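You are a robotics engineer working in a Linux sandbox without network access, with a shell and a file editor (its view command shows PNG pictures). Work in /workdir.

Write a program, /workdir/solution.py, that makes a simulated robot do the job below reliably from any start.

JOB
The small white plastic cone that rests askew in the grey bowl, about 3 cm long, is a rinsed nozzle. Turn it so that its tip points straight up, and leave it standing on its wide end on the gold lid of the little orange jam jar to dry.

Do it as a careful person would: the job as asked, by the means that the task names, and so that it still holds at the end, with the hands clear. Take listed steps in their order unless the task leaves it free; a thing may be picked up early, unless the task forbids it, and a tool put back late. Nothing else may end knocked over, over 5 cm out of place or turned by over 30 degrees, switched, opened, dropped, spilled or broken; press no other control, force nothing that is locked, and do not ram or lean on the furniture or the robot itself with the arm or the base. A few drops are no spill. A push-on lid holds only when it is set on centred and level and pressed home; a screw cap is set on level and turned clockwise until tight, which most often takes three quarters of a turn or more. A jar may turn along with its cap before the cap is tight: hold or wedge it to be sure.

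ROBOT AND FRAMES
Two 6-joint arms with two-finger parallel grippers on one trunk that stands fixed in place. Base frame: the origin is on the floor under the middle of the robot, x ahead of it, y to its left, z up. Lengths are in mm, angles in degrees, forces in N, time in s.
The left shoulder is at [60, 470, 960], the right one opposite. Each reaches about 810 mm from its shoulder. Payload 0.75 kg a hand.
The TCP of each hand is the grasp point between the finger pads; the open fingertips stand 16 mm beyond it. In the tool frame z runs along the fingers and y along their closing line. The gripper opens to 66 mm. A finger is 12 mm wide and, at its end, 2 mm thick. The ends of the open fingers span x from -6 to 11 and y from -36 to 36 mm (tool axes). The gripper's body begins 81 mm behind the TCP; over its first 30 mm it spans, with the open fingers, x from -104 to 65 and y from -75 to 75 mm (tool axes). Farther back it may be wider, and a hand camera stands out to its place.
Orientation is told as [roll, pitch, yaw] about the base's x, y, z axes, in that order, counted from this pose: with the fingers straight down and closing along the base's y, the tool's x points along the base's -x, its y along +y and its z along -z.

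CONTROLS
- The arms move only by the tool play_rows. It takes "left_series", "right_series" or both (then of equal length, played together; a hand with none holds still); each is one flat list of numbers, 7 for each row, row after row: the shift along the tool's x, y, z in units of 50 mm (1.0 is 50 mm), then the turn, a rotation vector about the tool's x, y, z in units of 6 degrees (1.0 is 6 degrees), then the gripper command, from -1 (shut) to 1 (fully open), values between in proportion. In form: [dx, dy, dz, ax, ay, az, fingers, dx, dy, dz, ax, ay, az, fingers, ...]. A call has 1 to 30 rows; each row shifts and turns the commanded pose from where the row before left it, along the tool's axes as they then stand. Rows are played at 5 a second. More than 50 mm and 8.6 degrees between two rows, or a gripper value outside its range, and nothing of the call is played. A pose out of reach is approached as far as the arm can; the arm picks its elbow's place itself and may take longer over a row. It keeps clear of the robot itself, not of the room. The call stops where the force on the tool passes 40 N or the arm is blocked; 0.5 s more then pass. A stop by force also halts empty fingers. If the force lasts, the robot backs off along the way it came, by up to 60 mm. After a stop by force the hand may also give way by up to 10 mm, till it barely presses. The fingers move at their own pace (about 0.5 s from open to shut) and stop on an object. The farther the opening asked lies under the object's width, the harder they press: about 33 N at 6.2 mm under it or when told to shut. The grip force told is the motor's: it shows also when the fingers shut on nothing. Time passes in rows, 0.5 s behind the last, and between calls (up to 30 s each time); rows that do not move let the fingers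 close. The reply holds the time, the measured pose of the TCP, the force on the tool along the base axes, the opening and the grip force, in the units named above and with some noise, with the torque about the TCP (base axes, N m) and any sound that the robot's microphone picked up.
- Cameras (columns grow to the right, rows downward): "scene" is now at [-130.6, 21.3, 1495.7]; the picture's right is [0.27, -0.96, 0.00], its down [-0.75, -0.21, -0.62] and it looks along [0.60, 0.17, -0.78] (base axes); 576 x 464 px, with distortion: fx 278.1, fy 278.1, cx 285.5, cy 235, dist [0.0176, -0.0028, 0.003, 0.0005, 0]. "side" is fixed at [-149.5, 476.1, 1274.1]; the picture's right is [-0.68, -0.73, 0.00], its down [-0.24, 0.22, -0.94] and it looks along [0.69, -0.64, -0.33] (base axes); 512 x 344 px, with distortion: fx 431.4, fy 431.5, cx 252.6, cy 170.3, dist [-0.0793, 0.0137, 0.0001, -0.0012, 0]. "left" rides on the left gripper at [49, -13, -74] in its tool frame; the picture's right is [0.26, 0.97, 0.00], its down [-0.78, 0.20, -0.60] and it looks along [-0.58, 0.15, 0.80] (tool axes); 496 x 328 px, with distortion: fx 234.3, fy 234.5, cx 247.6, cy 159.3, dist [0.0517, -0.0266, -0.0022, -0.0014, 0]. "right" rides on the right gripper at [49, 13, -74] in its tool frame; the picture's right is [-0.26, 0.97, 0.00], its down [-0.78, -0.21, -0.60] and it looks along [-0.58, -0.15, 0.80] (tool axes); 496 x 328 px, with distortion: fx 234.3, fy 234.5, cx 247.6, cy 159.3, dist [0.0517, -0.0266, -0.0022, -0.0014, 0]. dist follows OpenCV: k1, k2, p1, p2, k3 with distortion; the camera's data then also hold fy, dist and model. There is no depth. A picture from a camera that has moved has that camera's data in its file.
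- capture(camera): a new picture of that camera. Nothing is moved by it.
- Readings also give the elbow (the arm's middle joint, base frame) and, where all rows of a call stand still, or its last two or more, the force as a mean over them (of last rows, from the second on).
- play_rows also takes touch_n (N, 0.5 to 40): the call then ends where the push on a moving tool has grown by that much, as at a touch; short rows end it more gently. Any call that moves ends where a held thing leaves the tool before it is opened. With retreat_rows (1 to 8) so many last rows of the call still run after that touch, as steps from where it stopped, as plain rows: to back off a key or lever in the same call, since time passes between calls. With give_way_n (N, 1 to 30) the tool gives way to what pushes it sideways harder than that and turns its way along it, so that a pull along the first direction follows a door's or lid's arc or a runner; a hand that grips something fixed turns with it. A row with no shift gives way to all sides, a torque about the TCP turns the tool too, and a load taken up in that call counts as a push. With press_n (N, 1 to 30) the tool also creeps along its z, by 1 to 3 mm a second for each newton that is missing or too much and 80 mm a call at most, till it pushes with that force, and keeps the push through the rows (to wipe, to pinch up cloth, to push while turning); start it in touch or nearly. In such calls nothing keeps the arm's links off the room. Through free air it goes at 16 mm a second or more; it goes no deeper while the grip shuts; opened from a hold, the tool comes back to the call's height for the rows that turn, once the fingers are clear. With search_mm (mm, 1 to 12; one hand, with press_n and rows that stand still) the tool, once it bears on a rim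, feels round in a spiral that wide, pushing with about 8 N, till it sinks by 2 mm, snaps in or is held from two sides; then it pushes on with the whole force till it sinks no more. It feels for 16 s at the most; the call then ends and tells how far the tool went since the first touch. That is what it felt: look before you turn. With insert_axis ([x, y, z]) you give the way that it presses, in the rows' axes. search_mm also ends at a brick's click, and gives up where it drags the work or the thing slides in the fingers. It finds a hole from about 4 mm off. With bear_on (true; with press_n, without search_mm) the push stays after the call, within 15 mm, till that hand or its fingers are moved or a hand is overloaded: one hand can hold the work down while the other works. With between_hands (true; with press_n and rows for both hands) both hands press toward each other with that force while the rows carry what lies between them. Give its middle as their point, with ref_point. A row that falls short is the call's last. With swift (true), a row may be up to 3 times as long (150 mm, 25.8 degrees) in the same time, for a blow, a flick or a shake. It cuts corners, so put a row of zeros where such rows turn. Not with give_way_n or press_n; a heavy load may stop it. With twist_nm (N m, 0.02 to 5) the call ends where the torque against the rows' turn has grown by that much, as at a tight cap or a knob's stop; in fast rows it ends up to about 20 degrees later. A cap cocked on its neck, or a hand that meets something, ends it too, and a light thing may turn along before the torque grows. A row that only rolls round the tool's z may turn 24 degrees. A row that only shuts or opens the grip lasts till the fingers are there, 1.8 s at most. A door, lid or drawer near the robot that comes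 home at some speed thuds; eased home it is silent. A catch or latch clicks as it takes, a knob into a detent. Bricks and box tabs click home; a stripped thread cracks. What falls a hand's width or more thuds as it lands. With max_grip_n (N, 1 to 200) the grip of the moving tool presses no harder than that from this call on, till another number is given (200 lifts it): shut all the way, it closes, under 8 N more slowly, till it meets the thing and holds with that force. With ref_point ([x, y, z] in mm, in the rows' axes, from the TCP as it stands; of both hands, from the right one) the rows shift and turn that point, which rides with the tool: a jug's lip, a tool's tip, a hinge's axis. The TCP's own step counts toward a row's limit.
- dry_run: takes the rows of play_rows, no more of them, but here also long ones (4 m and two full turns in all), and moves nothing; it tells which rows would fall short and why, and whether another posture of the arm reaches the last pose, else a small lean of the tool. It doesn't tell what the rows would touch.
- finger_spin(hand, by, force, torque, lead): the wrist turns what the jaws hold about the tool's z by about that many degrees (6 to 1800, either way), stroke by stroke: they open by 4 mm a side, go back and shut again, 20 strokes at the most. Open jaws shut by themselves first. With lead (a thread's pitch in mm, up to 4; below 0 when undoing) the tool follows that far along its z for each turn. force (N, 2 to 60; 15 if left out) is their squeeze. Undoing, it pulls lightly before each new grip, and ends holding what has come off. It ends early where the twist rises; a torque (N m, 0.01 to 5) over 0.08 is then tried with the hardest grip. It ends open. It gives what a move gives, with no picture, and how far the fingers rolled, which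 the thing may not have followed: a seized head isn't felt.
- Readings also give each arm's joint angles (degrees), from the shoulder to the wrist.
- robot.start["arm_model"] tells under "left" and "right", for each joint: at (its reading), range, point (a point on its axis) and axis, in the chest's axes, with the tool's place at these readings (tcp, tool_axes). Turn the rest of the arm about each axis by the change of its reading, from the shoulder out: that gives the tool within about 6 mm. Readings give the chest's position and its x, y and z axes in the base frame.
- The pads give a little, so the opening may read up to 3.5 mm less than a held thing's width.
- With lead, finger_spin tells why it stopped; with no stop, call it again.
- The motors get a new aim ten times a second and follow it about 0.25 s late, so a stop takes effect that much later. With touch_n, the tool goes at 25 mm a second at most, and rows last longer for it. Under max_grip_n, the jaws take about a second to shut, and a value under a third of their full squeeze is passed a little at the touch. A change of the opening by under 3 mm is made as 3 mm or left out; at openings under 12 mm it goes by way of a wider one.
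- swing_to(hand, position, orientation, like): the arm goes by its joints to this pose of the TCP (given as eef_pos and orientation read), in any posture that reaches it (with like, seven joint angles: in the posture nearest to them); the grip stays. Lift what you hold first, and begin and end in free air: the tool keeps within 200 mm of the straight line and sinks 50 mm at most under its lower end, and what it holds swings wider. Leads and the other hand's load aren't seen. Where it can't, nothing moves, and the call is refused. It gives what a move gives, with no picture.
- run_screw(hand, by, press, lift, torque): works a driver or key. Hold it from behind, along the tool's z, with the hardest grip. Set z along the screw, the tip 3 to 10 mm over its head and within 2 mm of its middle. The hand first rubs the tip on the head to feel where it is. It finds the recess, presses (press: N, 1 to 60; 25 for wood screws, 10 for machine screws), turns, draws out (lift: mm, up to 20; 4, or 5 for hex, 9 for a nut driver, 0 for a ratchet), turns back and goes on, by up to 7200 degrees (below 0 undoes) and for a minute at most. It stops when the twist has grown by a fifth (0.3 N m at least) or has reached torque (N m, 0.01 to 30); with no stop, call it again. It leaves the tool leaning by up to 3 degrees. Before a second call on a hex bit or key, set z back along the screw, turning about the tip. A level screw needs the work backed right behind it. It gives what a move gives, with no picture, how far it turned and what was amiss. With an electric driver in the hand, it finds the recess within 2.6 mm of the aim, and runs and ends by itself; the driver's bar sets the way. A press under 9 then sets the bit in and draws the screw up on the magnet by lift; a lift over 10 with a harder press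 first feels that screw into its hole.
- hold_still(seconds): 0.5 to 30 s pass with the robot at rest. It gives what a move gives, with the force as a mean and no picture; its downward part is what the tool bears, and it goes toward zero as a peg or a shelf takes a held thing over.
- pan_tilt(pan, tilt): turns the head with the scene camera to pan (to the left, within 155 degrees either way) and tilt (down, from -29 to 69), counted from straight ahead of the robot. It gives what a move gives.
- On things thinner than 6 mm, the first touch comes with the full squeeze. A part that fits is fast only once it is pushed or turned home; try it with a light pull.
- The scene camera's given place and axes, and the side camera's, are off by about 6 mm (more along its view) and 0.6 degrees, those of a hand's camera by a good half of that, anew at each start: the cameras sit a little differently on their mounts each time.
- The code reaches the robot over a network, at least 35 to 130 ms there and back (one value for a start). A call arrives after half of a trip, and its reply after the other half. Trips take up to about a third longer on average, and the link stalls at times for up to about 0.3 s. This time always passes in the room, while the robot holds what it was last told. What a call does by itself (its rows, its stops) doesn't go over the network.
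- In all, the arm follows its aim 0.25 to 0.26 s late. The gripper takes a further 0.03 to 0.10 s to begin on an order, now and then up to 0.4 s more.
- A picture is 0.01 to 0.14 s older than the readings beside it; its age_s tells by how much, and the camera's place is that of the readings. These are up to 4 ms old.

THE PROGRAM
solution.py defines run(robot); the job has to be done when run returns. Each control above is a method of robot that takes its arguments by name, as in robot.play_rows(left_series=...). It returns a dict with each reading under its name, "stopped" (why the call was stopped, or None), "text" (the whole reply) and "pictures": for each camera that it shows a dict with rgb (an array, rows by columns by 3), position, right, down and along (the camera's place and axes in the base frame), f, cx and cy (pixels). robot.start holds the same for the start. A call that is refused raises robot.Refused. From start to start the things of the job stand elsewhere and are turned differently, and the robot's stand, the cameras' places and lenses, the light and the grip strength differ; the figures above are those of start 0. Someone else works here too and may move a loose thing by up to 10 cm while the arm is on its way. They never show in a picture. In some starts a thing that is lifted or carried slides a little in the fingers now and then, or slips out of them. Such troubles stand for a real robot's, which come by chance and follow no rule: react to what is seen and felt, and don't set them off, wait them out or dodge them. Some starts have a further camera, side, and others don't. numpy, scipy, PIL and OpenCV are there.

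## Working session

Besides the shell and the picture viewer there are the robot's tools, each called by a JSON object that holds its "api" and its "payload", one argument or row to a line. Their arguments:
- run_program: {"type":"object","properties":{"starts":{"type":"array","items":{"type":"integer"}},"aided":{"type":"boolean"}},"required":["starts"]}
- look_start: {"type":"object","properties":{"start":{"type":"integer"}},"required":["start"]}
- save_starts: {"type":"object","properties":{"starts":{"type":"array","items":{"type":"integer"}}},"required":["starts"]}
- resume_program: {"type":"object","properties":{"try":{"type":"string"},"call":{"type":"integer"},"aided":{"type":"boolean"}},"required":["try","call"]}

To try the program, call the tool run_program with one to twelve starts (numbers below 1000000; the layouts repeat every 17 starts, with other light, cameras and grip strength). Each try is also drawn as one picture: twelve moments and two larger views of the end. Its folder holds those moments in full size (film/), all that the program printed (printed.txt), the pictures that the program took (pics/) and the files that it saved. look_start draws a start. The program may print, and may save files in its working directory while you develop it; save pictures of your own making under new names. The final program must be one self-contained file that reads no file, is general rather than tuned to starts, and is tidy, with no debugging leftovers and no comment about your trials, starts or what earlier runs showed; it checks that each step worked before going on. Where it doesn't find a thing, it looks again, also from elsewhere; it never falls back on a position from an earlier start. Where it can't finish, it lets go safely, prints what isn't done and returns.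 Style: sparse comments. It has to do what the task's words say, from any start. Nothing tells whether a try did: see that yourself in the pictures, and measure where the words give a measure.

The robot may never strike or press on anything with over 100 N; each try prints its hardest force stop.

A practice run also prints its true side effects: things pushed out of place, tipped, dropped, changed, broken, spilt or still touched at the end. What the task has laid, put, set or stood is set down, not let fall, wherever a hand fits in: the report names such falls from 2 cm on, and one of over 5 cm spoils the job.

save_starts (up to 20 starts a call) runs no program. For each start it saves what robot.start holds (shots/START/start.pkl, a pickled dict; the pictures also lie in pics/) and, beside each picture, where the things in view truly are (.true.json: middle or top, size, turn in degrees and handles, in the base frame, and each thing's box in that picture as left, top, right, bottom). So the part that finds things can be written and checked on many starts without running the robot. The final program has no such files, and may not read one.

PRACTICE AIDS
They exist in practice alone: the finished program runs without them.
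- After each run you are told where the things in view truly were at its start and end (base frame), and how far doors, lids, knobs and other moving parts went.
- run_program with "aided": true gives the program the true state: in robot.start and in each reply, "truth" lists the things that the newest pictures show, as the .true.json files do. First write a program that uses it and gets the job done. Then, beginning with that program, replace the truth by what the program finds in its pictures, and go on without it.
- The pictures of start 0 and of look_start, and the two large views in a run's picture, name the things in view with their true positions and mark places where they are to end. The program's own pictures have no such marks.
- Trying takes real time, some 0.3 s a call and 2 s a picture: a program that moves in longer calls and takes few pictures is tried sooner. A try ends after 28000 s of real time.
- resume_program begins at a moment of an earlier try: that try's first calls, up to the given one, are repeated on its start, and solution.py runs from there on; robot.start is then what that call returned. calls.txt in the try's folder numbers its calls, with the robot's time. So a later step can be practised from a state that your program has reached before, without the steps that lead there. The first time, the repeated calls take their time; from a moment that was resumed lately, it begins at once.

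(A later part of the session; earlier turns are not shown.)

{"api": "run_program", "payload": {
  "starts": [4,9,0,13],
  "aided": true
}}

```text
start 4: the program ran to its end; ended at 87 s after 57 calls; force stops 0; side effects: none; picture: runs/007_start4/film.png
truly, at the start (base frame, mm): sealant nozzle middle [366.0, -12.0, 873.0], turned 179.0 degrees; apricot jam jar middle [261.0, -155.0, 872.0], turned -10.0 degrees; bowl middle [360.0, 13.0, 880.0], turned -180.0 degrees; hob power key middle [366.0, -258.0, 856.0], slid to -0.0 (shut 0.0, open 2.0); back ring key middle [366.0, -313.0, 856.0], slid to -0.0 (shut 0.0, open 2.0); front ring key middle [366.0, -368.0, 856.0], slid to -0.0 (shut 0.0, open 2.0); hob minus key middle [366.0, -423.0, 856.0], slid to -0.0 (shut 0.0, open 2.0); hob plus key middle [366.0, -478.0, 856.0], slid to -0.0 (shut 0.0, open 2.0); cutlery drawer middle [438.0, -327.0, 712.0], slid to 0.0 (shut 0.0, open 350.0); dish rack middle [703.0, 38.0, 988.0], turned -90.0 degrees
truly, at the end (base frame, mm): sealant nozzle middle [261.0, -155.0, 907.0], turned 87.0 degrees; apricot jam jar middle [261.0, -155.0, 872.0], turned -10.0 degrees; hob minus key middle [366.0, -423.0, 856.0], slid to -0.0 (shut 0.0, open 2.0); hob plus key middle [366.0, -478.0, 856.0], slid to -0.0 (shut 0.0, open 2.0); front ring key middle [366.0, -368.0, 856.0], slid to -0.0 (shut 0.0, open 2.0); back ring key middle [366.0, -313.0, 856.0], slid to -0.0 (shut 0.0, open 2.0); hob power key middle [366.0, -258.0, 856.0], slid to -0.0 (shut 0.0, open 2.0); cutlery drawer middle [438.0, -327.0, 712.0], slid to 0.0 (shut 0.0, open 350.0); tap spout middle [714.0, 523.0, 902.0], turned to 0.0 degrees (shut -28.0, open 28.0)
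truly, parts that move: hob power key slides from 0 (shut) to 2 (open) mm: -0 at the start, -0 to -0 on the way, -0 at the end; back ring key slides from 0 (shut) to 2 (open) mm: -0 at the start, -0 to -0 on the way, -0 at the end; front ring key slides from 0 (shut) to 2 (open) mm: -0 at the start, -0 to -0 on the way, -0 at the end; hob minus key slides from 0 (shut) to 2 (open) mm: -0 at the start, -0 to -0 on the way, -0 at the end; hob plus key slides from 0 (shut) to 2 (open) mm: -0 at the start, -0 to -0 on the way, -0 at the end; cutlery drawer slides from 0 (shut) to 350 (open) mm: 0 at the start, 0 to 0 on the way, 0 at the end; tap spout turns from -28 (shut) to 28 (open) degrees: 0 at the start, 0 to 0 on the way, 0 at the end; right sink cupboard door turns from 0 (shut) to 100 (open) degrees: 0 at the start, 0 to 0 on the way, 0 at the end
The nozzle stands on the lid.

start 9: the program ran to its end; ended at 84 s after 55 calls; force stops 0; side effects: none; picture: runs/007_start9/film.png
truly, at the start (base frame, mm): sealant nozzle middle [416.0, 183.0, 873.0], turned 179.0 degrees; apricot jam jar middle [456.0, 77.0, 872.0], turned 106.0 degrees; bowl middle [410.0, 208.0, 880.0], turned 180.0 degrees; hob power key middle [416.0, -308.0, 856.0], slid to -0.0 (shut 0.0, open 2.0); back ring key middle [416.0, -363.0, 856.0], slid to -0.0 (shut 0.0, open 2.0); tap spout middle [765.0, 473.0, 902.0], turned to 0.0 degrees (shut -28.0, open 28.0)
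truly, at the end (base frame, mm): sealant nozzle middle [456.0, 76.0, 907.0], turned 178.0 degrees; apricot jam jar middle [456.0, 77.0, 872.0], turned 106.0 degrees; hob minus key middle [416.0, -473.0, 856.0], slid to -0.0 (shut 0.0, open 2.0); front ring key middle [416.0, -418.0, 856.0], slid to -0.0 (shut 0.0, open 2.0); hob plus key middle [416.0, -528.0, 856.0], slid to -0.0 (shut 0.0, open 2.0); back ring key middle [416.0, -363.0, 856.0], slid to -0.0 (shut 0.0, open 2.0); hob power key middle [416.0, -308.0, 856.0], slid to -0.0 (shut 0.0, open 2.0); bowl middle [409.0, 205.0, 880.0], turned -177.0 degrees; cutlery drawer middle [488.0, -377.0, 712.0], slid to 0.0 (shut 0.0, open 350.0)
truly, parts that move: hob power key slides from 0 (shut) to 2 (open) mm: -0 at the start, -0 to -0 on the way, -0 at the end; back ring key slides from 0 (shut) to 2 (open) mm: -0 at the start, -0 to -0 on the way, -0 at the end; tap spout turns from -28 (shut) to 28 (open) degrees: 0 at the start, 0 to 0 on the way, 0 at the end; front ring key slides from 0 (shut) to 2 (open) mm: -0 at the start, -0 to -0 on the way, -0 at the end; cutlery drawer slides from 0 (shut) to 350 (open) mm: 0 at the start, 0 to 0 on the way, 0 at the end; hob minus key slides from 0 (shut) to 2 (open) mm: -0 at the start, -0 to -0 on the way, -0 at the end; hob plus key slides from 0 (shut) to 2 (open) mm: -0 at the start, -0 to -0 on the way, -0 at the end
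The nozzle stands on the lid.

start 0: the program ran to its end; ended at 94 s after 52 calls; force stops 0; side effects: none; picture: runs/007_start0/film.png
truly, at the start (base frame, mm): sealant nozzle middle [466.0, 174.0, 873.0], turned 179.0 degrees; apricot jam jar middle [447.0, -78.0, 872.0], turned -70.0 degrees; bowl middle [460.0, 199.0, 880.0], turned -180.0 degrees; hob power key middle [466.0, -358.0, 856.0], slid to -0.0 (shut 0.0, open 2.0); back ring key middle [466.0, -413.0, 856.0], slid to -0.0 (shut 0.0, open 2.0)
truly, at the end (base frame, mm): sealant nozzle middle [443.0, -77.0, 907.0], turned 40.0 degrees; apricot jam jar middle [447.0, -78.0, 872.0], turned -70.0 degrees; front ring key middle [466.0, -468.0, 856.0], slid to -0.0 (shut 0.0, open 2.0); back ring key middle [466.0, -413.0, 856.0], slid to -0.0 (shut 0.0, open 2.0); hob minus key middle [466.0, -523.0, 856.0], slid to -0.0 (shut 0.0, open 2.0); hob power key middle [466.0, -358.0, 856.0], slid to -0.0 (shut 0.0, open 2.0); hob plus key middle [466.0, -578.0, 856.0], slid to -0.0 (shut 0.0, open 2.0); bowl middle [460.0, 199.0, 880.0], turned -180.0 degrees
truly, parts that move: hob power key slides from 0 (shut) to 2 (open) mm: -0 at the start, -0 to -0 on the way, -0 at the end; back ring key slides from 0 (shut) to 2 (open) mm: -0 at the start, -0 to -0 on the way, -0 at the end; front ring key slides from 0 (shut) to 2 (open) mm: -0 at the start, -0 to -0 on the way, -0 at the end; hob minus key slides from 0 (shut) to 2 (open) mm: -0 at the start, -0 to -0 on the way, -0 at the end; hob plus key slides from 0 (shut) to 2 (open) mm: -0 at the start, -0 to -0 on the way, -0 at the end; tap spout turns from -28 (shut) to 28 (open) degrees: 0 at the start, 0 to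 0 on the way, 0 at the end; cutlery drawer slides from 0 (shut) to 350 (open) mm: 0 at the start, 0 to 0 on the way, 0 at the end
The nozzle stands on the lid.

start 13: the program ran to its end; ended at 123 s after 74 calls; force stops 0; side effects: none; picture: runs/007_start13/film.png
truly, at the start (base frame, mm): sealant nozzle middle [416.0, -2.0, 873.0], turned 179.0 degrees; apricot jam jar middle [384.0, -159.0, 872.0], turned 159.0 degrees; bowl middle [410.0, 23.0, 880.0], turned 180.0 degrees; hob power key middle [416.0, -258.0, 856.0], slid to -0.0 (shut 0.0, open 2.0); back ring key middle [416.0, -313.0, 856.0], slid to -0.0 (shut 0.0, open 2.0); front ring key middle [416.0, -368.0, 856.0], slid to -0.0 (shut 0.0, open 2.0); hob minus key middle [416.0, -423.0, 856.0], slid to -0.0 (shut 0.0, open 2.0); hob plus key middle [416.0, -478.0, 856.0], slid to -0.0 (shut 0.0, open 2.0); cutlery drawer middle [488.0, -327.0, 712.0], slid to 0.0 (shut 0.0, open 350.0)
truly, at the end (base frame, mm): sealant nozzle middle [383.0, -159.0, 907.0], turned 144.0 degrees; apricot jam jar middle [384.0, -159.0, 872.0], turned 159.0 degrees; hob minus key middle [416.0, -423.0, 856.0], slid to -0.0 (shut 0.0, open 2.0); hob plus key middle [416.0, -478.0, 856.0], slid to -0.0 (shut 0.0, open 2.0); front ring key middle [416.0, -368.0, 856.0], slid to -0.0 (shut 0.0, open 2.0); back ring key middle [416.0, -313.0, 856.0], slid to -0.0 (shut 0.0, open 2.0); hob power key middle [416.0, -258.0, 856.0], slid to -0.0 (shut 0.0, open 2.0)
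truly, parts that move: hob power key slides from 0 (shut) to 2 (open) mm: -0 at the start, -0 to -0 on the way, -0 at the end; back ring key slides from 0 (shut) to 2 (open) mm: -0 at the start, -0 to -0 on the way, -0 at the end; front ring key slides from 0 (shut) to 2 (open) mm: -0 at the start, -0 to -0 on the way, -0 at the end; hob minus key slides from 0 (shut) to 2 (open) mm: -0 at the start, -0 to -0 on the way, -0 at the end; hob plus key slides from 0 (shut) to 2 (open) mm: -0 at the start, -0 to -0 on the way, -0 at the end; cutlery drawer slides from 0 (shut) to 350 (open) mm: 0 at the start, 0 to 0 on the way, 0 at the end; right sink cupboard door turns from 0 (shut) to 100 (open) degrees: 0 at the start, 0 to 0 on the way, 0 at the end
Trying again: the nozzle has moved.
The nozzle stands on the lid.
```

```bash
cd /workdir && ls && wc -l src/*.py && cat runs/007_start*/notes.txt | cut -c1-220
```

```text
build.sh
dev.py
geo.py
mont.py
pics
runs
shots
solution.py
src
src_v1
start0
t1.py
t10.py
t11.py
t12.py
t13.py
t14.py
t15.py
t16.py
t17.py
t18.py
t19.py
t2.py
t3.py
t4.py
t5.py
t6.py
t7.py
t8.py
t9.py
vis.py
   76 src/a_geo.py
  388 src/b_vis.py
  187 src/c_arm.py
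  101 src/d_plan.py
  371 src/e_job.py
   47 src/z_dev.py
 1170 total
[3] scene [array([452., 208., 908.])] [0.44, 0.27]
[3] scene [array([440., -72., 893.])] [0.29, 0.16]
[5] rim [ 6.28 -6.39 -2.1 ] [-1.64  3.09]
[9] rim [-2.9   2.84 -0.78] [-1.63  3.05]
[13] rim [ 2.02 -0.92  0.07] [-1.65  3.07]
[13] in bowl [  9.6  -27.98 -48.87] [-6.29 13.35 55.36] 0.71 [0.74 0.66 0.72]
[13] grip left -2.34 13 [-67.88  -0.5    2.55]
[18] rim [-2.07  0.59  2.13] [-1.71  2.94]
[18] far [ 0.17 -0.16  0.1 ] 0.74
[20] rim [ 0.09  0.01 -0.12] [-1.71  2.96]
[20] far [0.06 0.08 0.13] 0.76
[22] near [2.   1.38 0.25] 0.66
[24] at grasp [-0.45  0.38 -0.78] [([466, 174, 873], 16), ([447, -78, 872], 0), ([460, 199, 880], 0)]
[25] width 17.20 [([463, 175, 873], 11), ([447, -78, 872], 0), ([460, 199, 880], 0)]
[27] held [ 4.73  0.5  19.66] 11.14 -0.76 0.67 17.20
[27] stance -3.88 (-36, np.float64(31.140633431880723))
[30] held [ 4.77  0.42 19.31] 10.31 -0.78 0.69 17.20
[30] see lid [ 5.19  2.43 -3.79] [3.41 2.15] [0.6, 0.18, 0.56, 0.19]
[30] stance -4.89 (-36, np.float64(30.305592279146104))
[32] held [ 4.79  0.4  19.18] 9.89 -0.77 0.65 17.20
[32] see lid [ 0.19 -0.65  2.04] [3.84 2.38] [0.62, 0.19, 0.62, 0.19]
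[34] held [ 4.87  0.36 18.87] 9.75 -0.81 0.72 17.20
[34] see lid [2.27 0.53 0.08] [4.22 1.78] [0.64, 0.19, 0.64, 0.19]
[36] lower 2.50 [ 0.11  0.99 -0.96] [([440, -73, 910], 21), ([447, -78, 872], 0), ([460, 199, 880], 0)]
[37] lower 0.00 [-0.09  0.69 -1.16] [([439, -74, 910], 21), ([447, -78, 872], 0), ([460, 199, 880], 0)]
[39] held [ 5.29  0.25 18.44] 11.88 -0.53 0.68 17.20
[39] see lid [ 2.72 -0.51 -1.71] [4.79 1.41] [0.57, 0.18, 0.57, 0.18]
[39] base over lid [-3.14  0.41  3.35] [([440, -74, 909], 19), ([447, -78, 872], 0), ([460, 199, 880], 0)]
[40] open 28.20 [([443, -77, 907], 0), ([447, -78, 872], 0), ([460, 199, 880], 0)]
[43] loose [-6. -6. 10.] 0.59 [-8.34 -1.86  1.34] [ 5.11  2.26 57.02] 0.74
[43] see lid [-4.93 -1.56  2.06] [6.53 1.75] [0.49, 0.17, 0.49, 0.17]
[43] done? [-3.3  -0.27 -1.11] 1.51
[3] scene [array([400.,  28., 908.])] [0.45, 0.26]
[3] scene [array([ 372., -148.,  893.])] [0.31, 0.17]
[7] rim [ 13.67 -16.91  -5.3 ] [-0.85  2.  ]
[11] rim [0.48 4.29 1.81] [-0.48  2.02]
[15] rim [-0.07 -1.74 -0.54] [-0.73  1.97]
[15] in bowl [  5.39 -29.65 -47.92] [-4.7  15.27 55.02] 0.74 [0.71 0.76 0.76]
[15] grip right 4.62 18 [ -1.56 -10.27  11.52]
[19] rim [1.   2.04 1.6 ] [-0.63  1.68]
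[19] far [-0.17  0.88  0.09] 0.19
[19] TROUBLE the nozzle has moved
[22] scene [array([400.,  32., 908.])] [0.45, 0.26]
[22] scene [array([ 372., -148.,  893.])] [0.32, 0.17]
[22] strays [] 0.06
[27] rim [ 13.66 -21.33  -5.14] [-0.9   1.89]
[31] rim [0.54 4.89 1.72] [-0.44  2.06]
[35] rim [-0.25 -1.8  -0.46] [-0.82  2.06]
[35] in bowl [ -4.68   1.96 -50.7 ] [ 1.21  0.78 57.28] 0.74 [0.71 0.75 0.77]
[35] grip right 13.86 18 [43.37  0.88 14.5 ]
[39] rim [-0.15  1.75  1.76] [-0.66  2.34]
[39] far [0.05 0.15 0.11] 0.82
[41] rim [ 0.19 -0.3  -0.04] [-0.69  2.25]
[41] far [0.11 0.22 0.13] 0.82
[43] near [ 0.19 -0.13  0.12] 0.79
[45] at grasp [-0.74 -0.44  0.29] [([406, 25, 871], 0), ([384, -159, 872], 0), ([410, 23, 880], 0)]
[46] width 16.80 [([407, 25, 871], 0), ([384, -159, 872], 0), ([410, 23, 880], 0)]
[48] held [ 2.98 -0.47 19.48] 18.53 0.28 0.75 16.80
[48] stance 8.20 (12, np.float64(18.530602320033648))
[51] held [ 2.93 -0.49 19.63] 18.35 0.40 0.77 16.80
[51] see lid [ 10.89 -21.12  -1.67] [ 0.3  -0.06] [0.72, 0.14, 0.72, 0.14]
[51] stance 8.56 (12, np.float64(18.354526999365515))
[53] held [ 3.02 -0.34 19.16] 18.03 0.24 0.77 16.80
[53] see lid [ 1.72  0.93 -0.07] [ 0.9  -0.81] [0.67, 0.15, 0.67, 0.15]
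[55] held [ 3.13 -0.55 19.23] 18.61 0.58 0.77 16.80
[55] see lid [0.32 0.86 2.14] [-0.18 -0.01] [0.68, 0.17, 0.68, 0.17]
[57] lower 2.50 [-0.4   0.89  1.76] [([381, -159, 911], 2), ([384, -159, 872], 0), ([410, 23, 880], 0)]
[58] lower 0.00 [1.   1.59 0.06] [([382, -158, 909], 3), ([384, -159, 872], 0), ([410, 23, 880], 0)]
[59] lower -2.50 [ 1.8   0.59 -1.54] [([383, -159, 908], 3), ([384, -159, 872], 0), ([410, 23, 880], 0)]
[61] held [ 3.01 -0.22 19.19] 17.98 -0.41 0.75 16.80
[61] see lid [ 0.64  0.23 -1.34] [ 2.01 -0.29] [0.65, 0.16, 0.65, 0.16]
[61] base over lid [ 0.97  0.89 -0.19] [([383, -159, 908], 3), ([384, -159, 872], 0), ([410, 23, 880], 0)]
[62] open 28.00 [([383, -159, 907], 0), ([384, -159, 872], 0), ([410, 23, 880], 0)]
[65] loose [-12.   0.  10.] 0.67 [-2.63  0.33  1.08] [ 1.66  0.2  57.27] 0.83
[65] see lid [-2.8  -0.51  1.58] [ 1.74 -0.39] [0.6, 0.15, 0.6, 0.15]
[65] done? [ 0.18  0.83 -0.5 ] 0.59
[3] scene [array([368.,  12., 908.])] [0.39, 0.2]
[3] scene [array([ 264., -156.,  893.])] [0.31, 0.16]
[6] rim [-3.58 -9.45 -0.34] [-1.07 -0.62]
[10] rim [-0.63  2.65 -4.51] [-3.14 -1.27]
[14] rim [1.54 0.56 1.65] [-3.53 -1.15]
[14] in bowl [  7.44 -28.89 -49.73] [-2.72 15.95 54.96] 0.67 [0.54 0.74 0.74]
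[14] grip right 7.16 13 [-59.49  -3.92   7.77]
[18] rim [-1.13  1.4   2.22] [-3.37 -0.85]
[18] far [-0.27 -0.62 -0.14] 0.82
[20] rim [-0.11  0.05 -0.14] [-3.25 -0.81]
[20] far [ 0.05 -0.36 -0.04] 0.79
[22] near [-0.24  2.37  0.45] 0.74
[26] at grasp [-1.04 -0.45 -0.82] [([366, -13, 873], 14), ([261, -155, 872], 0), ([361, 12, 881], 1)]
[27] width 17.10 [([366, -13, 873], 15), ([261, -155, 872], 0), ([360, 12, 880], 0)]
[29] held [ 3.89 -0.2  18.51] 11.70 2.17 0.76 17.10
[29] stance 8.29 (0, np.float64(11.698476454602519))
[32] held [ 4.19 -0.39 18.37] 11.62 2.49 0.78 17.10
[32] see lid [  4.95 -10.25   1.53] [-0.61  2.48] [0.73, 0.17, 0.73, 0.17]
[32] stance 8.27 (0, np.float64(11.62023677098375))
[34] held [ 4.21 -0.36 18.24] 11.51 2.46 0.76 17.10
[34] see lid [-0.43  0.02 -0.84] [-1.13  2.46] [0.74, 0.16, 0.75, 0.16]
[36] held [ 4.31 -0.33 18.04] 11.57 2.52 0.79 17.10
[36] see lid [-0.73  2.89  0.19] [-1.27  3.16] [0.7, 0.2, 0.7, 0.2]
[38] lower 2.50 [-0.36  0.59  1.98] [([260, -155, 909], 2), ([261, -155, 872], 0), ([360, 12, 880], 0)]
[39] lower 0.00 [-0.36  1.09  0.28] [([260, -155, 907], 2), ([261, -155, 872], 0), ([360, 12, 880], 0)]
[40] lower -2.50 [ 0.44  1.29 -0.32] [([261, -155, 907], 0), ([261, -155, 872], 0), ([360, 12, 880], 0)]
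[41] lower -5.00 [ 0.54  1.39 -0.62] [([261, -154, 907], 0), ([261, -155, 872], 0), ([360, 12, 880], 0)]
[43] held [ 4.49 -0.32 17.76] 14.27 1.89 0.78 17.10
[43] see lid [ 0.78  0.58 -2.51] [1.38 2.7 ] [0.67, 0.22, 0.67, 0.22]
[43] base over lid [-0.83  0.29  2.62] [([261, -155, 908], 0), ([261, -155, 872], 0), ([360, 12, 880], 0)]
[44] open 28.10 [([261, -155, 907], 0), ([261, -155, 872], 0), ([360, 12, 880], 0)]
[47] loose [-6. -6. 10.] 0.86 [-0.09 -3.44  4.81] [-0.67  4.34 57.13] 0.82
[47] see lid [-0.27 -3.56  4.48] [1.43 3.68] [0.7, 0.16, 0.7, 0.16]
[47] done? [0.17 0.1  0.34] 2.20
[3] scene [array([408., 196., 908.])] [0.44, 0.19]
[3] scene [array([448.,  72., 893.])] [0.32, 0.17]
[5] rim [ 5.02  9.61 -1.51] [ 0.35 -0.95]
[9] rim [ 0.3   1.12 -0.14] [ 0.09 -1.35]
[13] rim [ 0.13 -0.87  0.35] [ 0.01 -0.97]
[13] in bowl [  7.4  -28.22 -48.51] [-6.16 12.7  55.53] 0.68 [0.73 0.65 0.67]
[13] grip left 10.16 13 [-36.22 -11.32  24.95]
[17] rim [-1.97 -0.96  1.16] [-0.4  -0.97]
[17] far [-0.24 -0.51  0.03] 0.72
[19] rim [-0.02 -0.05  0.31] [-0.32 -0.99]
[19] far [0.08 0.03 0.09] 0.70
[21] near [-1.11 -0.04 -0.45] 0.54
[26] at grasp [-0.36  1.83  0.05] [([417, 182, 873], 14), ([456, 77, 872], 0), ([409, 206, 880], 0)]
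[27] width 17.40 [([417, 183, 872], 5), ([456, 77, 872], 0), ([409, 205, 880], 0)]
[29] held [ 5.23  0.48 19.35] 19.53 -5.36 0.58 17.40
[29] stance 8.76 (-12, np.float64(19.532326470301694))
[31] held [ 7.01  0.34 22.52] 20.35 -1.18 0.65 17.00
[31] see lid [8.13 1.33 2.48] [-2.97  1.18] [0.56, 0.16, 0.56, 0.16]
[31] stance 8.61 (-12, np.float64(20.35371857637556))
[33] held [ 6.63  0.35 23.29] 20.80 -1.05 0.68 17.00
[33] see lid [-1.14 -0.2   2.39] [-2.87  1.19] [0.51, 0.17, 0.51, 0.17]
[35] held [ 6.68  0.38 23.52] 21.54 -1.02 0.69 17.00
[35] see lid [-0.1  -0.11 -1.66] [-2.97  0.97] [0.54, 0.18, 0.54, 0.18]
[37] lower 2.50 [-0.31 -0.54  1.24] [([453, 76, 912], 2), ([456, 77, 872], 0), ([409, 205, 880], 0)]
[38] lower 0.00 [-0.31 -0.74 -0.56] [([453, 76, 910], 2), ([456, 77, 872], 0), ([409, 205, 880], 0)]
[39] lower -2.50 [ 0.69 -0.64 -0.46] [([454, 76, 910], 2), ([456, 77, 872], 0), ([409, 205, 880], 0)]
[40] lower -5.00 [ 2.39 -0.84 -3.56] [([456, 76, 907], 0), ([456, 77, 872], 0), ([409, 205, 880], 0)]
[42] held [ 6.72  0.34 23.27] 23.54 -0.57 0.62 17.00
[42] see lid [-0.21 -0.02 -0.21] [-3.49  0.77] [0.54, 0.19, 0.54, 0.19]
[42] base over lid [ 2.4  -0.59 -2.03] [([456, 76, 908], 0), ([456, 77, 872], 0), ([409, 205, 880], 0)]
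[43] open 28.10 [([456, 76, 907], 0), ([456, 77, 872], 0), ([409, 205, 880], 0)]
[46] loose [ 9. -3. 10.] 0.85 [ 1.37 -0.75  1.29] [-2.66  0.85 57.23] 0.78
[46] see lid [ 1.35 -0.32  1.13] [-3.31  1.05] [0.48, 0.16, 0.48, 0.16]
[46] done? [ 0.03 -0.43  0.15] 0.68
```

```bash
cd /workdir && cat src/a_geo.py src/b_vis.py
```

```text
"""Takes the nozzle out of the bowl and stands it, tip up, on the lid of the jam jar."""
import copy
from functools import lru_cache

import cv2
import numpy as np
from scipy.optimize import least_squares
from scipy.spatial.transform import Rotation

UP = np.array([0.0, 0.0, 1.0])
TOOL_DOWN = np.diag([-1.0, 1.0, -1.0])


class Trouble(Exception):
    """A step did not work; the job starts over from a fresh look."""


def unit(v):
    v = np.asarray(v, float)
    return v / np.maximum(np.linalg.norm(v, axis=-1, keepdims=True), 1e-9)


def length(v):
    return float(np.linalg.norm(v))


def turn(rotvec):
    return cv2.Rodrigues(np.asarray(rotvec, float))[0]


def swivel(heading, lean=0.0):
    """A turn by heading about z, of a frame whose z leans back by lean (degrees)."""
    return turn(np.radians(heading) * UP) @ turn([0, -np.radians(lean), 0])


def turn_of(matrix):
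    return Rotation.from_matrix(matrix).as_rotvec()


def angle(a, b):
    return float(np.degrees(np.arccos(np.clip(unit(a) @ unit(b), -1, 1))))


def align(a, b):
    """The shortest turn that takes direction a to direction b."""
    return turn(unit(np.cross(a, b)) * np.radians(angle(a, b)))


def circle(n):
    a = np.arange(n) * 2 * np.pi / n
    return np.c_[np.cos(a), np.sin(a), np.zeros(n)]


def grid(*axes):
    return np.stack(np.meshgrid(*axes, indexing="ij"), -1).reshape(-1, len(axes))


def span(half, step):
    return np.arange(-round(half / step), round(half / step) + 1) * step


class Pose:
    def __init__(self, p=(0, 0, 0), R=np.eye(3)):
        self.p, self.R = np.array(p, float), np.array(R, float)

    def __call__(self, points):
        return np.asarray(points) @ self.R.T + self.p

    def __matmul__(self, other):
        return Pose(self(other.p), self.R @ other.R)

    def inverse(self):
        return Pose(-self.R.T @ self.p, self.R.T)

    def shifted(self, by):
        return Pose(self.p + by, self.R)


# Sizes of the things (mm). Profiles give height, radius and whether an edge shows there.
COUNTER = 850.0
NOZZLE = np.array([[0, 9, 1], [8, 9, 0], [28, 3, 1]], float)
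JAR = np.array([[-41, 20.5, 1], [-12, 21, 0], [-8.3, 19.8, 1], [0, 20, 1]])
BOWL_INSIDE = np.array([[-51, 0], [-51, 21], [-46, 38.5], [-39.5, 48], [-30, 55], [-16, 60], [0, 65]])
BOWL_OUTSIDE = np.array([[1, 66], [0, 69], [-35, 61], [-58, 35], [-58, 0]])
JAR_HEIGHT, RIM_HEIGHT, RIM_RADIUS = 43.0, 58.0, 65.0

# A finger in the tool frame, as sections: z, least x, greatest x, thickness.
FINGER = np.array([[16, -2, 8, 1.8], [0, -7.3, 11.2, 8.6], [-34, -20, 25, 24], [-45, -25, 28, 25], [-62, -25, 26, 25]])
# The rest of the left hand, as boxes: rail, camera, bracket and wrist.
BODY = np.array([[[-32, 32], [-76, 76], [-115, -70]], [[42, 66], [-28, 2], [-100, -64]],
                 [[-104, 0], [-28, 28], [-152, -100]], [[-35, 35], [-35, 35], [-240, -115]]])
PAD = np.array([3.0, 0.0, 13.5])
GRIP_HEIGHT = 6.5
OPENING = 28
GRIP_FORCE = 12
FAR, NEAR = 62, 26
SAFE_HEIGHT, CARRY_HEIGHT = 985, 960
MOST_TILT = 25
LYING = 106.7


def sample(image, uv):
    uv = np.asarray(uv, np.float32)
    flat = uv.reshape(-1, 2)
    flat = np.pad(flat, ((0, -len(flat) % 1024), (0, 0))).reshape(-1, 1024, 2)
    values = cv2.remap(image, flat, None, cv2.INTER_LINEAR, borderValue=np.nan)
    return values.ravel()[:uv.size // 2].reshape(uv.shape[:-1])


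class View:
    """A picture with its camera. free is 1 where nothing of the hand hides the view."""

    def __init__(self, picture):
        axes = np.array([picture["right"], picture["down"], picture["along"]]).T
        self.camera = Pose(picture["position"], Rotation.from_matrix(axes).as_matrix())
        self.focal = np.array([picture["f"], picture.get("fy", picture["f"])])
        self.centre = np.array([picture["cx"], picture["cy"]])
        self.dist = np.array(picture.get("dist", np.zeros(5)), float)
        self.rgb = np.asarray(picture["rgb"], np.float32)
        smooth = cv2.GaussianBlur(self.rgb, (0, 0), 0.7)
        self.light = smooth.mean(2)
        self.grey = np.log(self.light + 8)
        red, green, blue = np.log(smooth + 10).transpose(2, 0, 1)
        self.yellow, self.red = green - blue, red - green
        self.free = np.ones_like(self.light)
        self.tool = None
        self.maps = {}

    def within(self, frame):
        """The same view, told in another frame."""
        view = copy.copy(self)
        view.camera = frame.inverse() @ self.camera
        view.tool = frame.inverse() @ self.tool
        view.maps = {}
        return view

    def project(self, points):
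        q = (np.asarray(points) - self.camera.p) @ self.camera.R
        z = np.maximum(q[..., 2], 1)
        x, y = q[..., 0] / z, q[..., 1] / z
        k1, k2, p1, p2, k3 = self.dist
        r = np.minimum(x * x + y * y, 2.2)
        return np.stack([x * k + 2 * p1 * x * y + p2 * (r + 2 * x * x),
                         y * k + p1 * (r + 2 * y * y) + 2 * p2 * x * y], -1) * self.focal + self.centre

    def at(self, image, points):
        """The image's values at points in space; nan where they are hidden or outside the picture."""
        return sample(np.where(self.free > 0, image, np.float32(np.nan)), self.project(points))

    def region(self, points, grow=0):
        mask = np.zeros(self.light.shape, np.uint8)
        hull = cv2.convexHull(np.clip(self.project(points), -2000, 2000).round().astype(np.int32))
        cv2.fillConvexPoly(mask, hull, 1)
        change = cv2.dilate if grow > 0 else cv2.erode
        return change(mask, cv2.getStructuringElement(cv2.MORPH_ELLIPSE, (2 * abs(grow) + 1,) * 2)).astype(np.float32)

    def edge_maps(self, coarse):
        """Strength (0 to 1) of sharp edges of either sign, one map for each of 12 directions, stacked."""
        if not self.maps:
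            logs = np.log(self.rgb + 10)
            grey, yellow = np.log(self.rgb.mean(2) + 10), logs[..., :2].mean(2) - logs[..., 2]
            y, x = np.mgrid[-6:7, -6:7]
            maps = []
            for a in np.arange(12) * np.pi / 12:
                t, n = x * np.cos(a) + y * np.sin(a), y * np.cos(a) - x * np.sin(a)
                near, wide = (n * np.exp(-n * n / (2 * s * s) - t * t / 8) for s in (0.9, 2.2))
                kernel = near / np.sum(near * n) - 0.8 * wide / np.sum(wide * n)
                kernel /= kernel[n > 0].sum()
                maps.append(np.hypot(cv2.filter2D(grey, -1, kernel), 0.35 * cv2.filter2D(yellow, -1, kernel)))
            maps = np.array(maps)
            floor = 3 * np.median(maps[:, self.free > 0]) + 0.01 if self.free.any() else 1
            maps = (maps - 0.5 * np.roll(maps, 6, 0)).clip(0) / (maps + floor) * self.free
            self.maps[False] = np.vstack(maps).astype(np.float32)
            self.maps[True] = cv2.blur(cv2.dilate(self.maps[False], np.ones((3, 3))), (3, 3))
        return self.maps[coarse]


def find_steps(view, uv, normal, reach):
    """Along each normal, the place where the picture steps most steeply from light to dark."""
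    offsets = np.arange(-reach - 1, reach + 1.01, 0.5)
    profile = sample(view.light, uv[:, None] + offsets[:, None] * normal[:, None])
    fall = np.nan_to_num(profile[:, :-2] - profile[:, 2:])
    k, i = np.clip(fall.argmax(1), 1, fall.shape[1] - 2), np.arange(len(uv))
    a, b, c = fall[i, k - 1], fall[i, k], fall[i, k + 1]
    best = offsets[k + 1] + 0.25 * np.clip((a - c) / (a - 2 * b + c - 1e-6), -1, 1)
    return uv + best[:, None] * normal, (b > 4) & (np.nan_to_num(sample(view.free, uv)) > 0.99)


def fit_edges(view, model, x, spread, reaches):
    """Fits model(x) -> (points, tangents), light on its left, to the picture. Gives x and the count that fits."""
    first = np.array(x, float)
    for reach in reaches:
        points, tangents = model(x)
        uv = view.project(points)
        t = unit(view.project(points + 0.1 * tangents) - uv)
        normal = np.c_[-t[:, 1], t[:, 0]]
        found, ok = find_steps(view, uv, normal, reach)

        def misfit(y):
            return np.r_[np.sum((view.project(model(y)[0]) - found) * normal, 1)[ok], 0.3 * (y - first) / spread]

        x = least_squares(misfit, x, loss="cauchy", f_scale=0.5, x_scale=spread, max_nfev=20).x
    return x, int(np.sum(np.abs(misfit(x)[:ok.sum()]) < 0.8))


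def finger_corners(width, side):
    return np.array([[x, side * (width / 2 + y), z] for z, low, high, thick in FINGER
                     for x in (low, high) for y in (0, thick)])


def camera_shift(view, width):
    """How far a hand's camera sits from where it is said to, judged by the fingertips; None if they don't show."""
    edges = np.array([[[11.2, 8.6, 0], [7.9, 1.8, 16]], [[7.9, 0, 16], [-2, 0, 16]], [[-2, 0, 16], [-7.3, 1.35, 0]]])
    along = np.linspace(0.15, 0.85, 8)[:, None]
    points = np.vstack([(a + along * (b - a) + [0, width / 2, 0]) * [1, s, 1] for s in (-1, 1) for a, b in edges])
    tangents = np.vstack([np.tile(unit(a - b) * [s, 1, s], (8, 1)) for s in (-1, 1) for a, b in edges])
    view = view.within(view.tool)
    view.free = np.ones_like(view.light)
    shifts = grid(span(9, 0.75), span(8, 0.75), span(12, 1.5))
    uv = view.project(points - shifts[:, None])
    t = unit(view.project(points + 0.1 * tangents) - view.project(points))
    normal = 1.8 * np.c_[-t[:, 1], t[:, 0]]
    score = np.nan_to_num(sample(view.grey, uv - normal) - sample(view.grey, uv + normal)).clip(-0.6, 0.6).mean(1)
    shift, count = fit_edges(view, lambda x: (points - x, tangents), shifts[score.argmax()], np.full(3, 5.0), (3, 2, 2))
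    return shift if count >= 40 else None


def find_rim(view, guess, search):
    """The pose of the bowl's rim near a guess of it, or None."""
    ring = circle(120)

    def model(x):
        rim = Pose(guess.p + x[:3], turn([x[3], x[4], 0]) @ guess.R)
        return rim(ring * RIM_RADIUS), np.cross(UP, ring) @ rim.R.T

    points, outward = model(np.zeros(5))[0][::2], 1.5 * ring[::2] @ guess.R.T
    shifts = grid(span(search, 2), span(search, 2), span(min(search, 12), 3))
    step = view.at(view.grey, shifts[:, None] + points - outward) - view.at(view.grey, shifts[:, None] + points + outward)
    shift = shifts[np.nan_to_num(step).clip(-0.4, 0.4).sum(1).argmax()]
    tilt = np.radians(3 if search > 20 else 0.5)
    x, count = fit_edges(view, model, np.r_[shift, 0, 0], np.array([20, 20, 20, tilt, tilt]), (5, 3, 2, 2))
    shown = np.isfinite(view.at(view.grey, model(x)[0])).sum()
    if count < max(25, 0.6 * shown):
        return None
    return Pose(guess.p + x[:3], turn([x[3], x[4], 0]) @ guess.R)


def outline(profile, eye, base, axis):
    """Edges that a turned shape shows to an eye, for many poses at once: points, tangents and weights."""
    along = np.sum((eye - base) * axis, 1, keepdims=True)
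    across = eye - base - along * axis
    far = np.linalg.norm(across, axis=1, keepdims=True) + 1e-9
    frame = np.stack([across / far, np.cross(axis, across / far), axis], 1)
    heights, radii, edged = profile.T
    slopes = np.diff(radii) / np.diff(heights)
    h = heights[0] + (np.arange(8) + 0.5) / 8 * np.ptp(heights)
    r, slope = np.interp(h, heights, radii), slopes[np.searchsorted(heights, h) - 1]
    c = (r + slope * (along - h)) / far
    s = np.sqrt(np.clip(1 - c * c, 0, 1))
    parts = [(np.stack([r * c, side * r * s, h + 0 * c], -1), np.stack([slope * c, side * slope * s, 1 + 0 * c], -1),
              (s > 0.2) * np.ptp(heights) / 8) for side in (-1, 1)]
    for k in np.flatnonzero(edged):
        ring = circle(int(8 + 1.4 * radii[k]))
        shown = far * ring[:, 0] > radii[k] + slopes[min(k, len(slopes) - 1)] * (along - heights[k])
        shown |= (k == 0) & (along < heights[0]) | (k == len(slopes)) & (along > heights[-1])
        each = np.ones((len(base), 1, 1))
        parts.append((each * (ring * radii[k] + heights[k] * UP), each * np.cross(UP, ring), shown * 3.0))
    points, tangents, weights = (np.concatenate(p, 1) for p in zip(*parts))
    return base[:, None] + points @ frame, tangents @ frame, weights


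def outline_score(views, profile, base, axis, coarse=False):
    """How much of the shape's outline the views bear out, from 0 to 1, for each pose."""
    total = 0
    for view in views:
        points, tangents, weights = outline(profile, view.camera.p, base, axis)
        uv = view.project(points)
        t = view.project(points + 0.1 * tangents) - uv
        shown = np.nan_to_num(sample(view.free, uv))
        uv[..., 1] += np.round(np.arctan2(t[..., 1], t[..., 0]) * 12 / np.pi) % 12 * view.free.shape[0]
        found = np.nan_to_num(sample(view.edge_maps(coarse), uv)) * (shown > 0)
        total = total + np.sum(weights * (found + 0.15 * (1 - shown)), 1) / weights.sum(1)
    return total / len(views)


def maximise(score, spread, rounds=9):
    """Cross-entropy search about zero; score(samples, coarse) rates many samples at once."""
    random = np.random.default_rng(0)
    mean, root = np.zeros(len(spread)), np.diag(spread)
    for i in range(rounds):
        samples = mean + random.standard_normal((260, len(spread))) @ root.T
        best = samples[np.argsort(-score(samples, i < 2))[:26]]
        root = np.linalg.cholesky(0.9 * np.cov(best.T) + 0.2 * root @ root.T + 1e-9 * np.eye(len(spread)))
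        mean = best.mean(0)
    return mean, float(score(mean[None], False)[0])


def refine_nozzle(views, nozzle, shift, tilt, firm=0.0):
    """Fits the nozzle's pose (origin on the wide end, z to the tip) about a guess. Gives it and its score."""
    spread = np.r_[np.broadcast_to(shift, 3), np.radians(np.broadcast_to(tilt, 2))]

    def poses(x):
        axis = unit(np.c_[x[:, 3:], np.ones(len(x))]) @ nozzle.R.T
        return nozzle(x[:, :3] + 12 * UP) - 12 * axis, axis

    def score(x, coarse):
        return outline_score(views, NOZZLE, *poses(x), coarse) - firm * np.sum((x / spread) ** 2, 1)

    base, axis = poses(maximise(score, spread)[0][None])
    return Pose(base[0], align(nozzle.R[:, 2], axis[0]) @ nozzle.R), float(outline_score(views, NOZZLE, base, axis)[0])


def bowl_floor(xy):
    """Points and normals of the bowl's inside under xy, in the frame of its rim."""
    r = np.linalg.norm(xy, axis=-1, keepdims=True)
    inner, outer = (np.interp(r + d, BOWL_INSIDE[:, 1], BOWL_INSIDE[:, 0]) for d in (-8, 8))
    normal = unit(np.concatenate([-unit(xy) * (outer - inner) / 16, np.ones_like(r)], -1))
    return np.concatenate([xy, (inner + outer) / 2], -1), normal


def flat_floor(xy):
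    return np.c_[xy, np.zeros(len(xy))], np.tile(UP, (len(xy), 1))


def best_of(views, base, axis, shift=1.5, tilt=6, firm=0.0):
    """Refines the most promising of many nozzle poses. Gives the best pose and its score."""
    score, fits = outline_score(views, NOZZLE, base, axis, True), []
    for _ in range(3):
        k = score.argmax()
        fits.append(refine_nozzle(views, Pose(base[k], align(UP, axis[k])), shift, tilt, firm))
        score[(np.linalg.norm(base - base[k], axis=1) < 6) & (axis @ axis[k] > 0.85)] = -1
    return max(fits, key=lambda fit: fit[1])


def search_nozzle(views, floor, spots):
    """Tries the nozzle standing and lying on a floor at each spot. Gives the best pose and its score."""
    headings = np.tile(circle(20)[:, :2], (len(spots[::2]), 1))
    middles = np.repeat(spots[::2], 20, 0)
    (wide, n0), (tip, n1) = floor(middles - 12 * headings), floor(middles + 15 * headings)
    lying = wide + 9 * n0, unit(tip + 3 * n1 - wide - 9 * n0)
    return max(best_of(views, *floor(spots)), best_of(views, *lying), key=lambda fit: fit[1])


def lean_of(held):
    return np.degrees(np.arctan2(-held.R[0, 2], -held.R[2, 2]))


def search_grip(view, held):
    """The nozzle's pose in the hand, which may have slid or turned from the given one, and its score."""
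    view = view.within(view.tool)
    view.free = np.ones_like(view.free)
    lean, skew, x, z = grid(np.radians(span(42, 7)), np.radians(span(14, 7)), span(6, 1.5), span(9, 1.5)).T
    lean += np.radians(lean_of(held))
    axis = -np.c_[np.sin(lean) * np.cos(skew), np.sin(skew), np.cos(lean) * np.cos(skew)]
    base = held(GRIP_HEIGHT * UP) * [1, 0, 1] + np.c_[x, 0 * x, z] - GRIP_HEIGHT * axis
    kept = refine_nozzle([view], held, 1.2, 4, 0.004)
    found = best_of([view], base, axis, 1.2, 4, 0.004)
    return found if found[1] > kept[1] + 0.04 else kept


def mean_seen(values, least=0.3):
    """Mean over the last axis of what is not nan; nan where too little of it is seen."""
    count = np.isfinite(values).sum(-1)
    return np.where(count >= least * values.shape[-1], np.nansum(values, -1) / np.maximum(count, 1), np.nan)


def rate_lids(view, places):
    """How well each place suits the jar's lid: a gold disc, with the orange jar below it."""
    toward = unit((view.camera.p - places) * [1, 1, 0])
    frame = np.stack([toward, np.cross(UP, toward), np.broadcast_to(UP, toward.shape)], 1)
    ring = circle(16)
    top = places[:, None] + np.vstack([ring * 17, ring[::2] * 9]) @ frame
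    around = places[:, None] + ring[4:13] * 28 @ frame
    wall = places[:, None] + np.vstack([ring[[-3, -2, -1, 0, 1, 2, 3]] * 20 - UP * h for h in (13, 22, 32)]) @ frame
    gold = view.yellow - 1.3 * view.red
    lead = [mean_seen(view.at(m, top)) - mean_seen(view.at(m, around)) for m in (gold, view.yellow)]
    uneven = mean_seen(np.abs(view.at(gold, top) - mean_seen(view.at(gold, top))[:, None]))
    orange = np.sort(np.nan_to_num(view.at(view.red, wall), nan=-1))[:, -4] - mean_seen(view.at(view.red, top))
    return np.nan_to_num(np.minimum(*lead) - uneven + orange.clip(-0.15, 0.15), nan=-1)


def rate_bowls(view, places):
    """How well each place suits the bowl's rim: light and colourless inside, dark at the edge, wood beyond."""
    ring = circle(24)
    inside = places[:, None] + np.vstack([ring * 56, ring[::2] * 40, ring[::4] * 20])
    edge = np.fmin(*(view.at(view.grey, places[:, None] + ring * r) for r in (67, 71)))
    step = mean_seen((view.at(view.grey, inside[:, :24]) - edge).clip(-0.3, 0.3), 0.8)
    warmth = view.yellow + view.red
    warm = view.at(warmth, inside)
    beyond = mean_seen(view.at(warmth, places[:, None] + ring * 100)) - mean_seen(warm)
    rough = mean_seen(np.abs(view.at(view.grey - cv2.GaussianBlur(view.grey, (0, 0), 2), inside[:, 24:])))
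    uneven = mean_seen(np.abs(warm - mean_seen(warm)[:, None]))
    return np.nan_to_num(step + beyond.clip(-0.2, 0.2) - 2 * rough - uneven, nan=-1)


def refine_along(view, profile, pose, across, along, tilt, firm=0.005, bonus=lambda view, base: 0):
    """Fits a shape in one view, with its own spreads across and along the line of sight. Gives pose and score."""
    frame = align(UP, pose.p - view.camera.p)
    spread = np.r_[across, across, along, np.radians([tilt, tilt])]

    def poses(x):
        return pose.p + x[:, :3] @ frame.T, unit(np.c_[x[:, 3:], np.ones(len(x))]) @ pose.R.T

    def score(x, coarse):
        base, axis = poses(x)
        return outline_score([view], profile, base, axis, coarse) + bonus(view, base) - firm * np.sum((x / spread) ** 2, 1)

    base, axis = poses(maximise(score, spread)[0][None])
    return Pose(base[0], align(pose.R[:, 2], axis[0]) @ pose.R), float(outline_score([view], profile, base, axis)[0])


def lid_seam(view, lids):
    """How clearly gold turns to orange at the lower edge of a lid at each place."""
    toward = view.camera.p - lids.mean(0)
    arc = circle(24)[np.arange(-4, 5)] @ swivel(np.degrees(np.arctan2(toward[1], toward[0]))).T * JAR[2, 1]
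    above, below = (view.at(view.red, lids[:, None] + arc + (JAR[2, 0] + by) * UP) for by in (3, -3))
    return np.nan_to_num(below - above).clip(-0.25, 0.25).mean(1)


def find_lid(view, guess, search):
    """The pose of the jar's lid at a guess of it or else within search of that, or None."""
    places = guess.p + grid(span(search, 3), span(search, 3), [-4, 4, 12])
    fits = []
    for start in (guess.p, places[rate_lids(view, places).argmax()]):
        lid, _ = refine_along(view, JAR, Pose(start, guess.R), 3, 8, 1.2, 0.002, lid_seam)
        lid, score = refine_along(view, JAR, lid, 1, 3, 0.8, 0.002, lid_seam)
        fits.append((lid, score, lid_seam(view, lid.p[None])[0]))
    lid, score, seam = max(fits, key=lambda fit: fit[1] + fit[2])
    note("see lid", lid.p - guess.p, np.degrees(lid.R[:2, 2]), [round(float(x), 2) for f in fits for x in f[1:]])
    return lid if score > 0.42 and seam > 0.06 else None


def rate_whites(view, places):
    """How well each place suits a small white thing on a darker or warmer surface."""
    white = 0.6 * view.grey - view.yellow - view.red
    around = np.sort(np.nan_to_num(view.at(white, places[:, None] + circle(16) * 25), nan=-9))
    return np.nan_to_num(view.at(white, places[:, None] + circle(4) * 3).mean(1) - around[:, -4], nan=-1) * (around[:, 6] > -9)


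def find_loose(view, place, search):
    """The pose of the nozzle on a level surface near a place on it, or None."""
    places = place + grid(span(search, 3), span(search, 3), [10])
    for peak in peaks(places, rate_whites(view, places), 0.1, 2, 25):
        floor = Pose(peak - 10 * UP)
        nozzle, _ = search_nozzle([view.within(floor)], flat_floor, grid(span(16, 2), span(16, 2)))
        nozzle, score = refine_along(view, NOZZLE, floor @ nozzle, 1, 6, 2, 0.002)
        note("loose", peak - place, rate_whites(view, peak[None])[0], nozzle.p - place, np.degrees(nozzle.R[:, 2]), score)
        if score > 0.55:
            return nozzle
    return None


def peaks(places, ratings, least, count, apart=50):
    """The best rated places that lie apart from each other."""
    found, ratings = [], ratings.copy()
    while len(found) < count and ratings.max() > least:
        found.append(places[ratings.argmax()])
        ratings[np.linalg.norm(places - found[-1], axis=1) < apart] = -np.inf
    return found


def body_points(profile):
    return np.vstack([circle(16) * radius + height * UP for height, radius, _ in profile])
```

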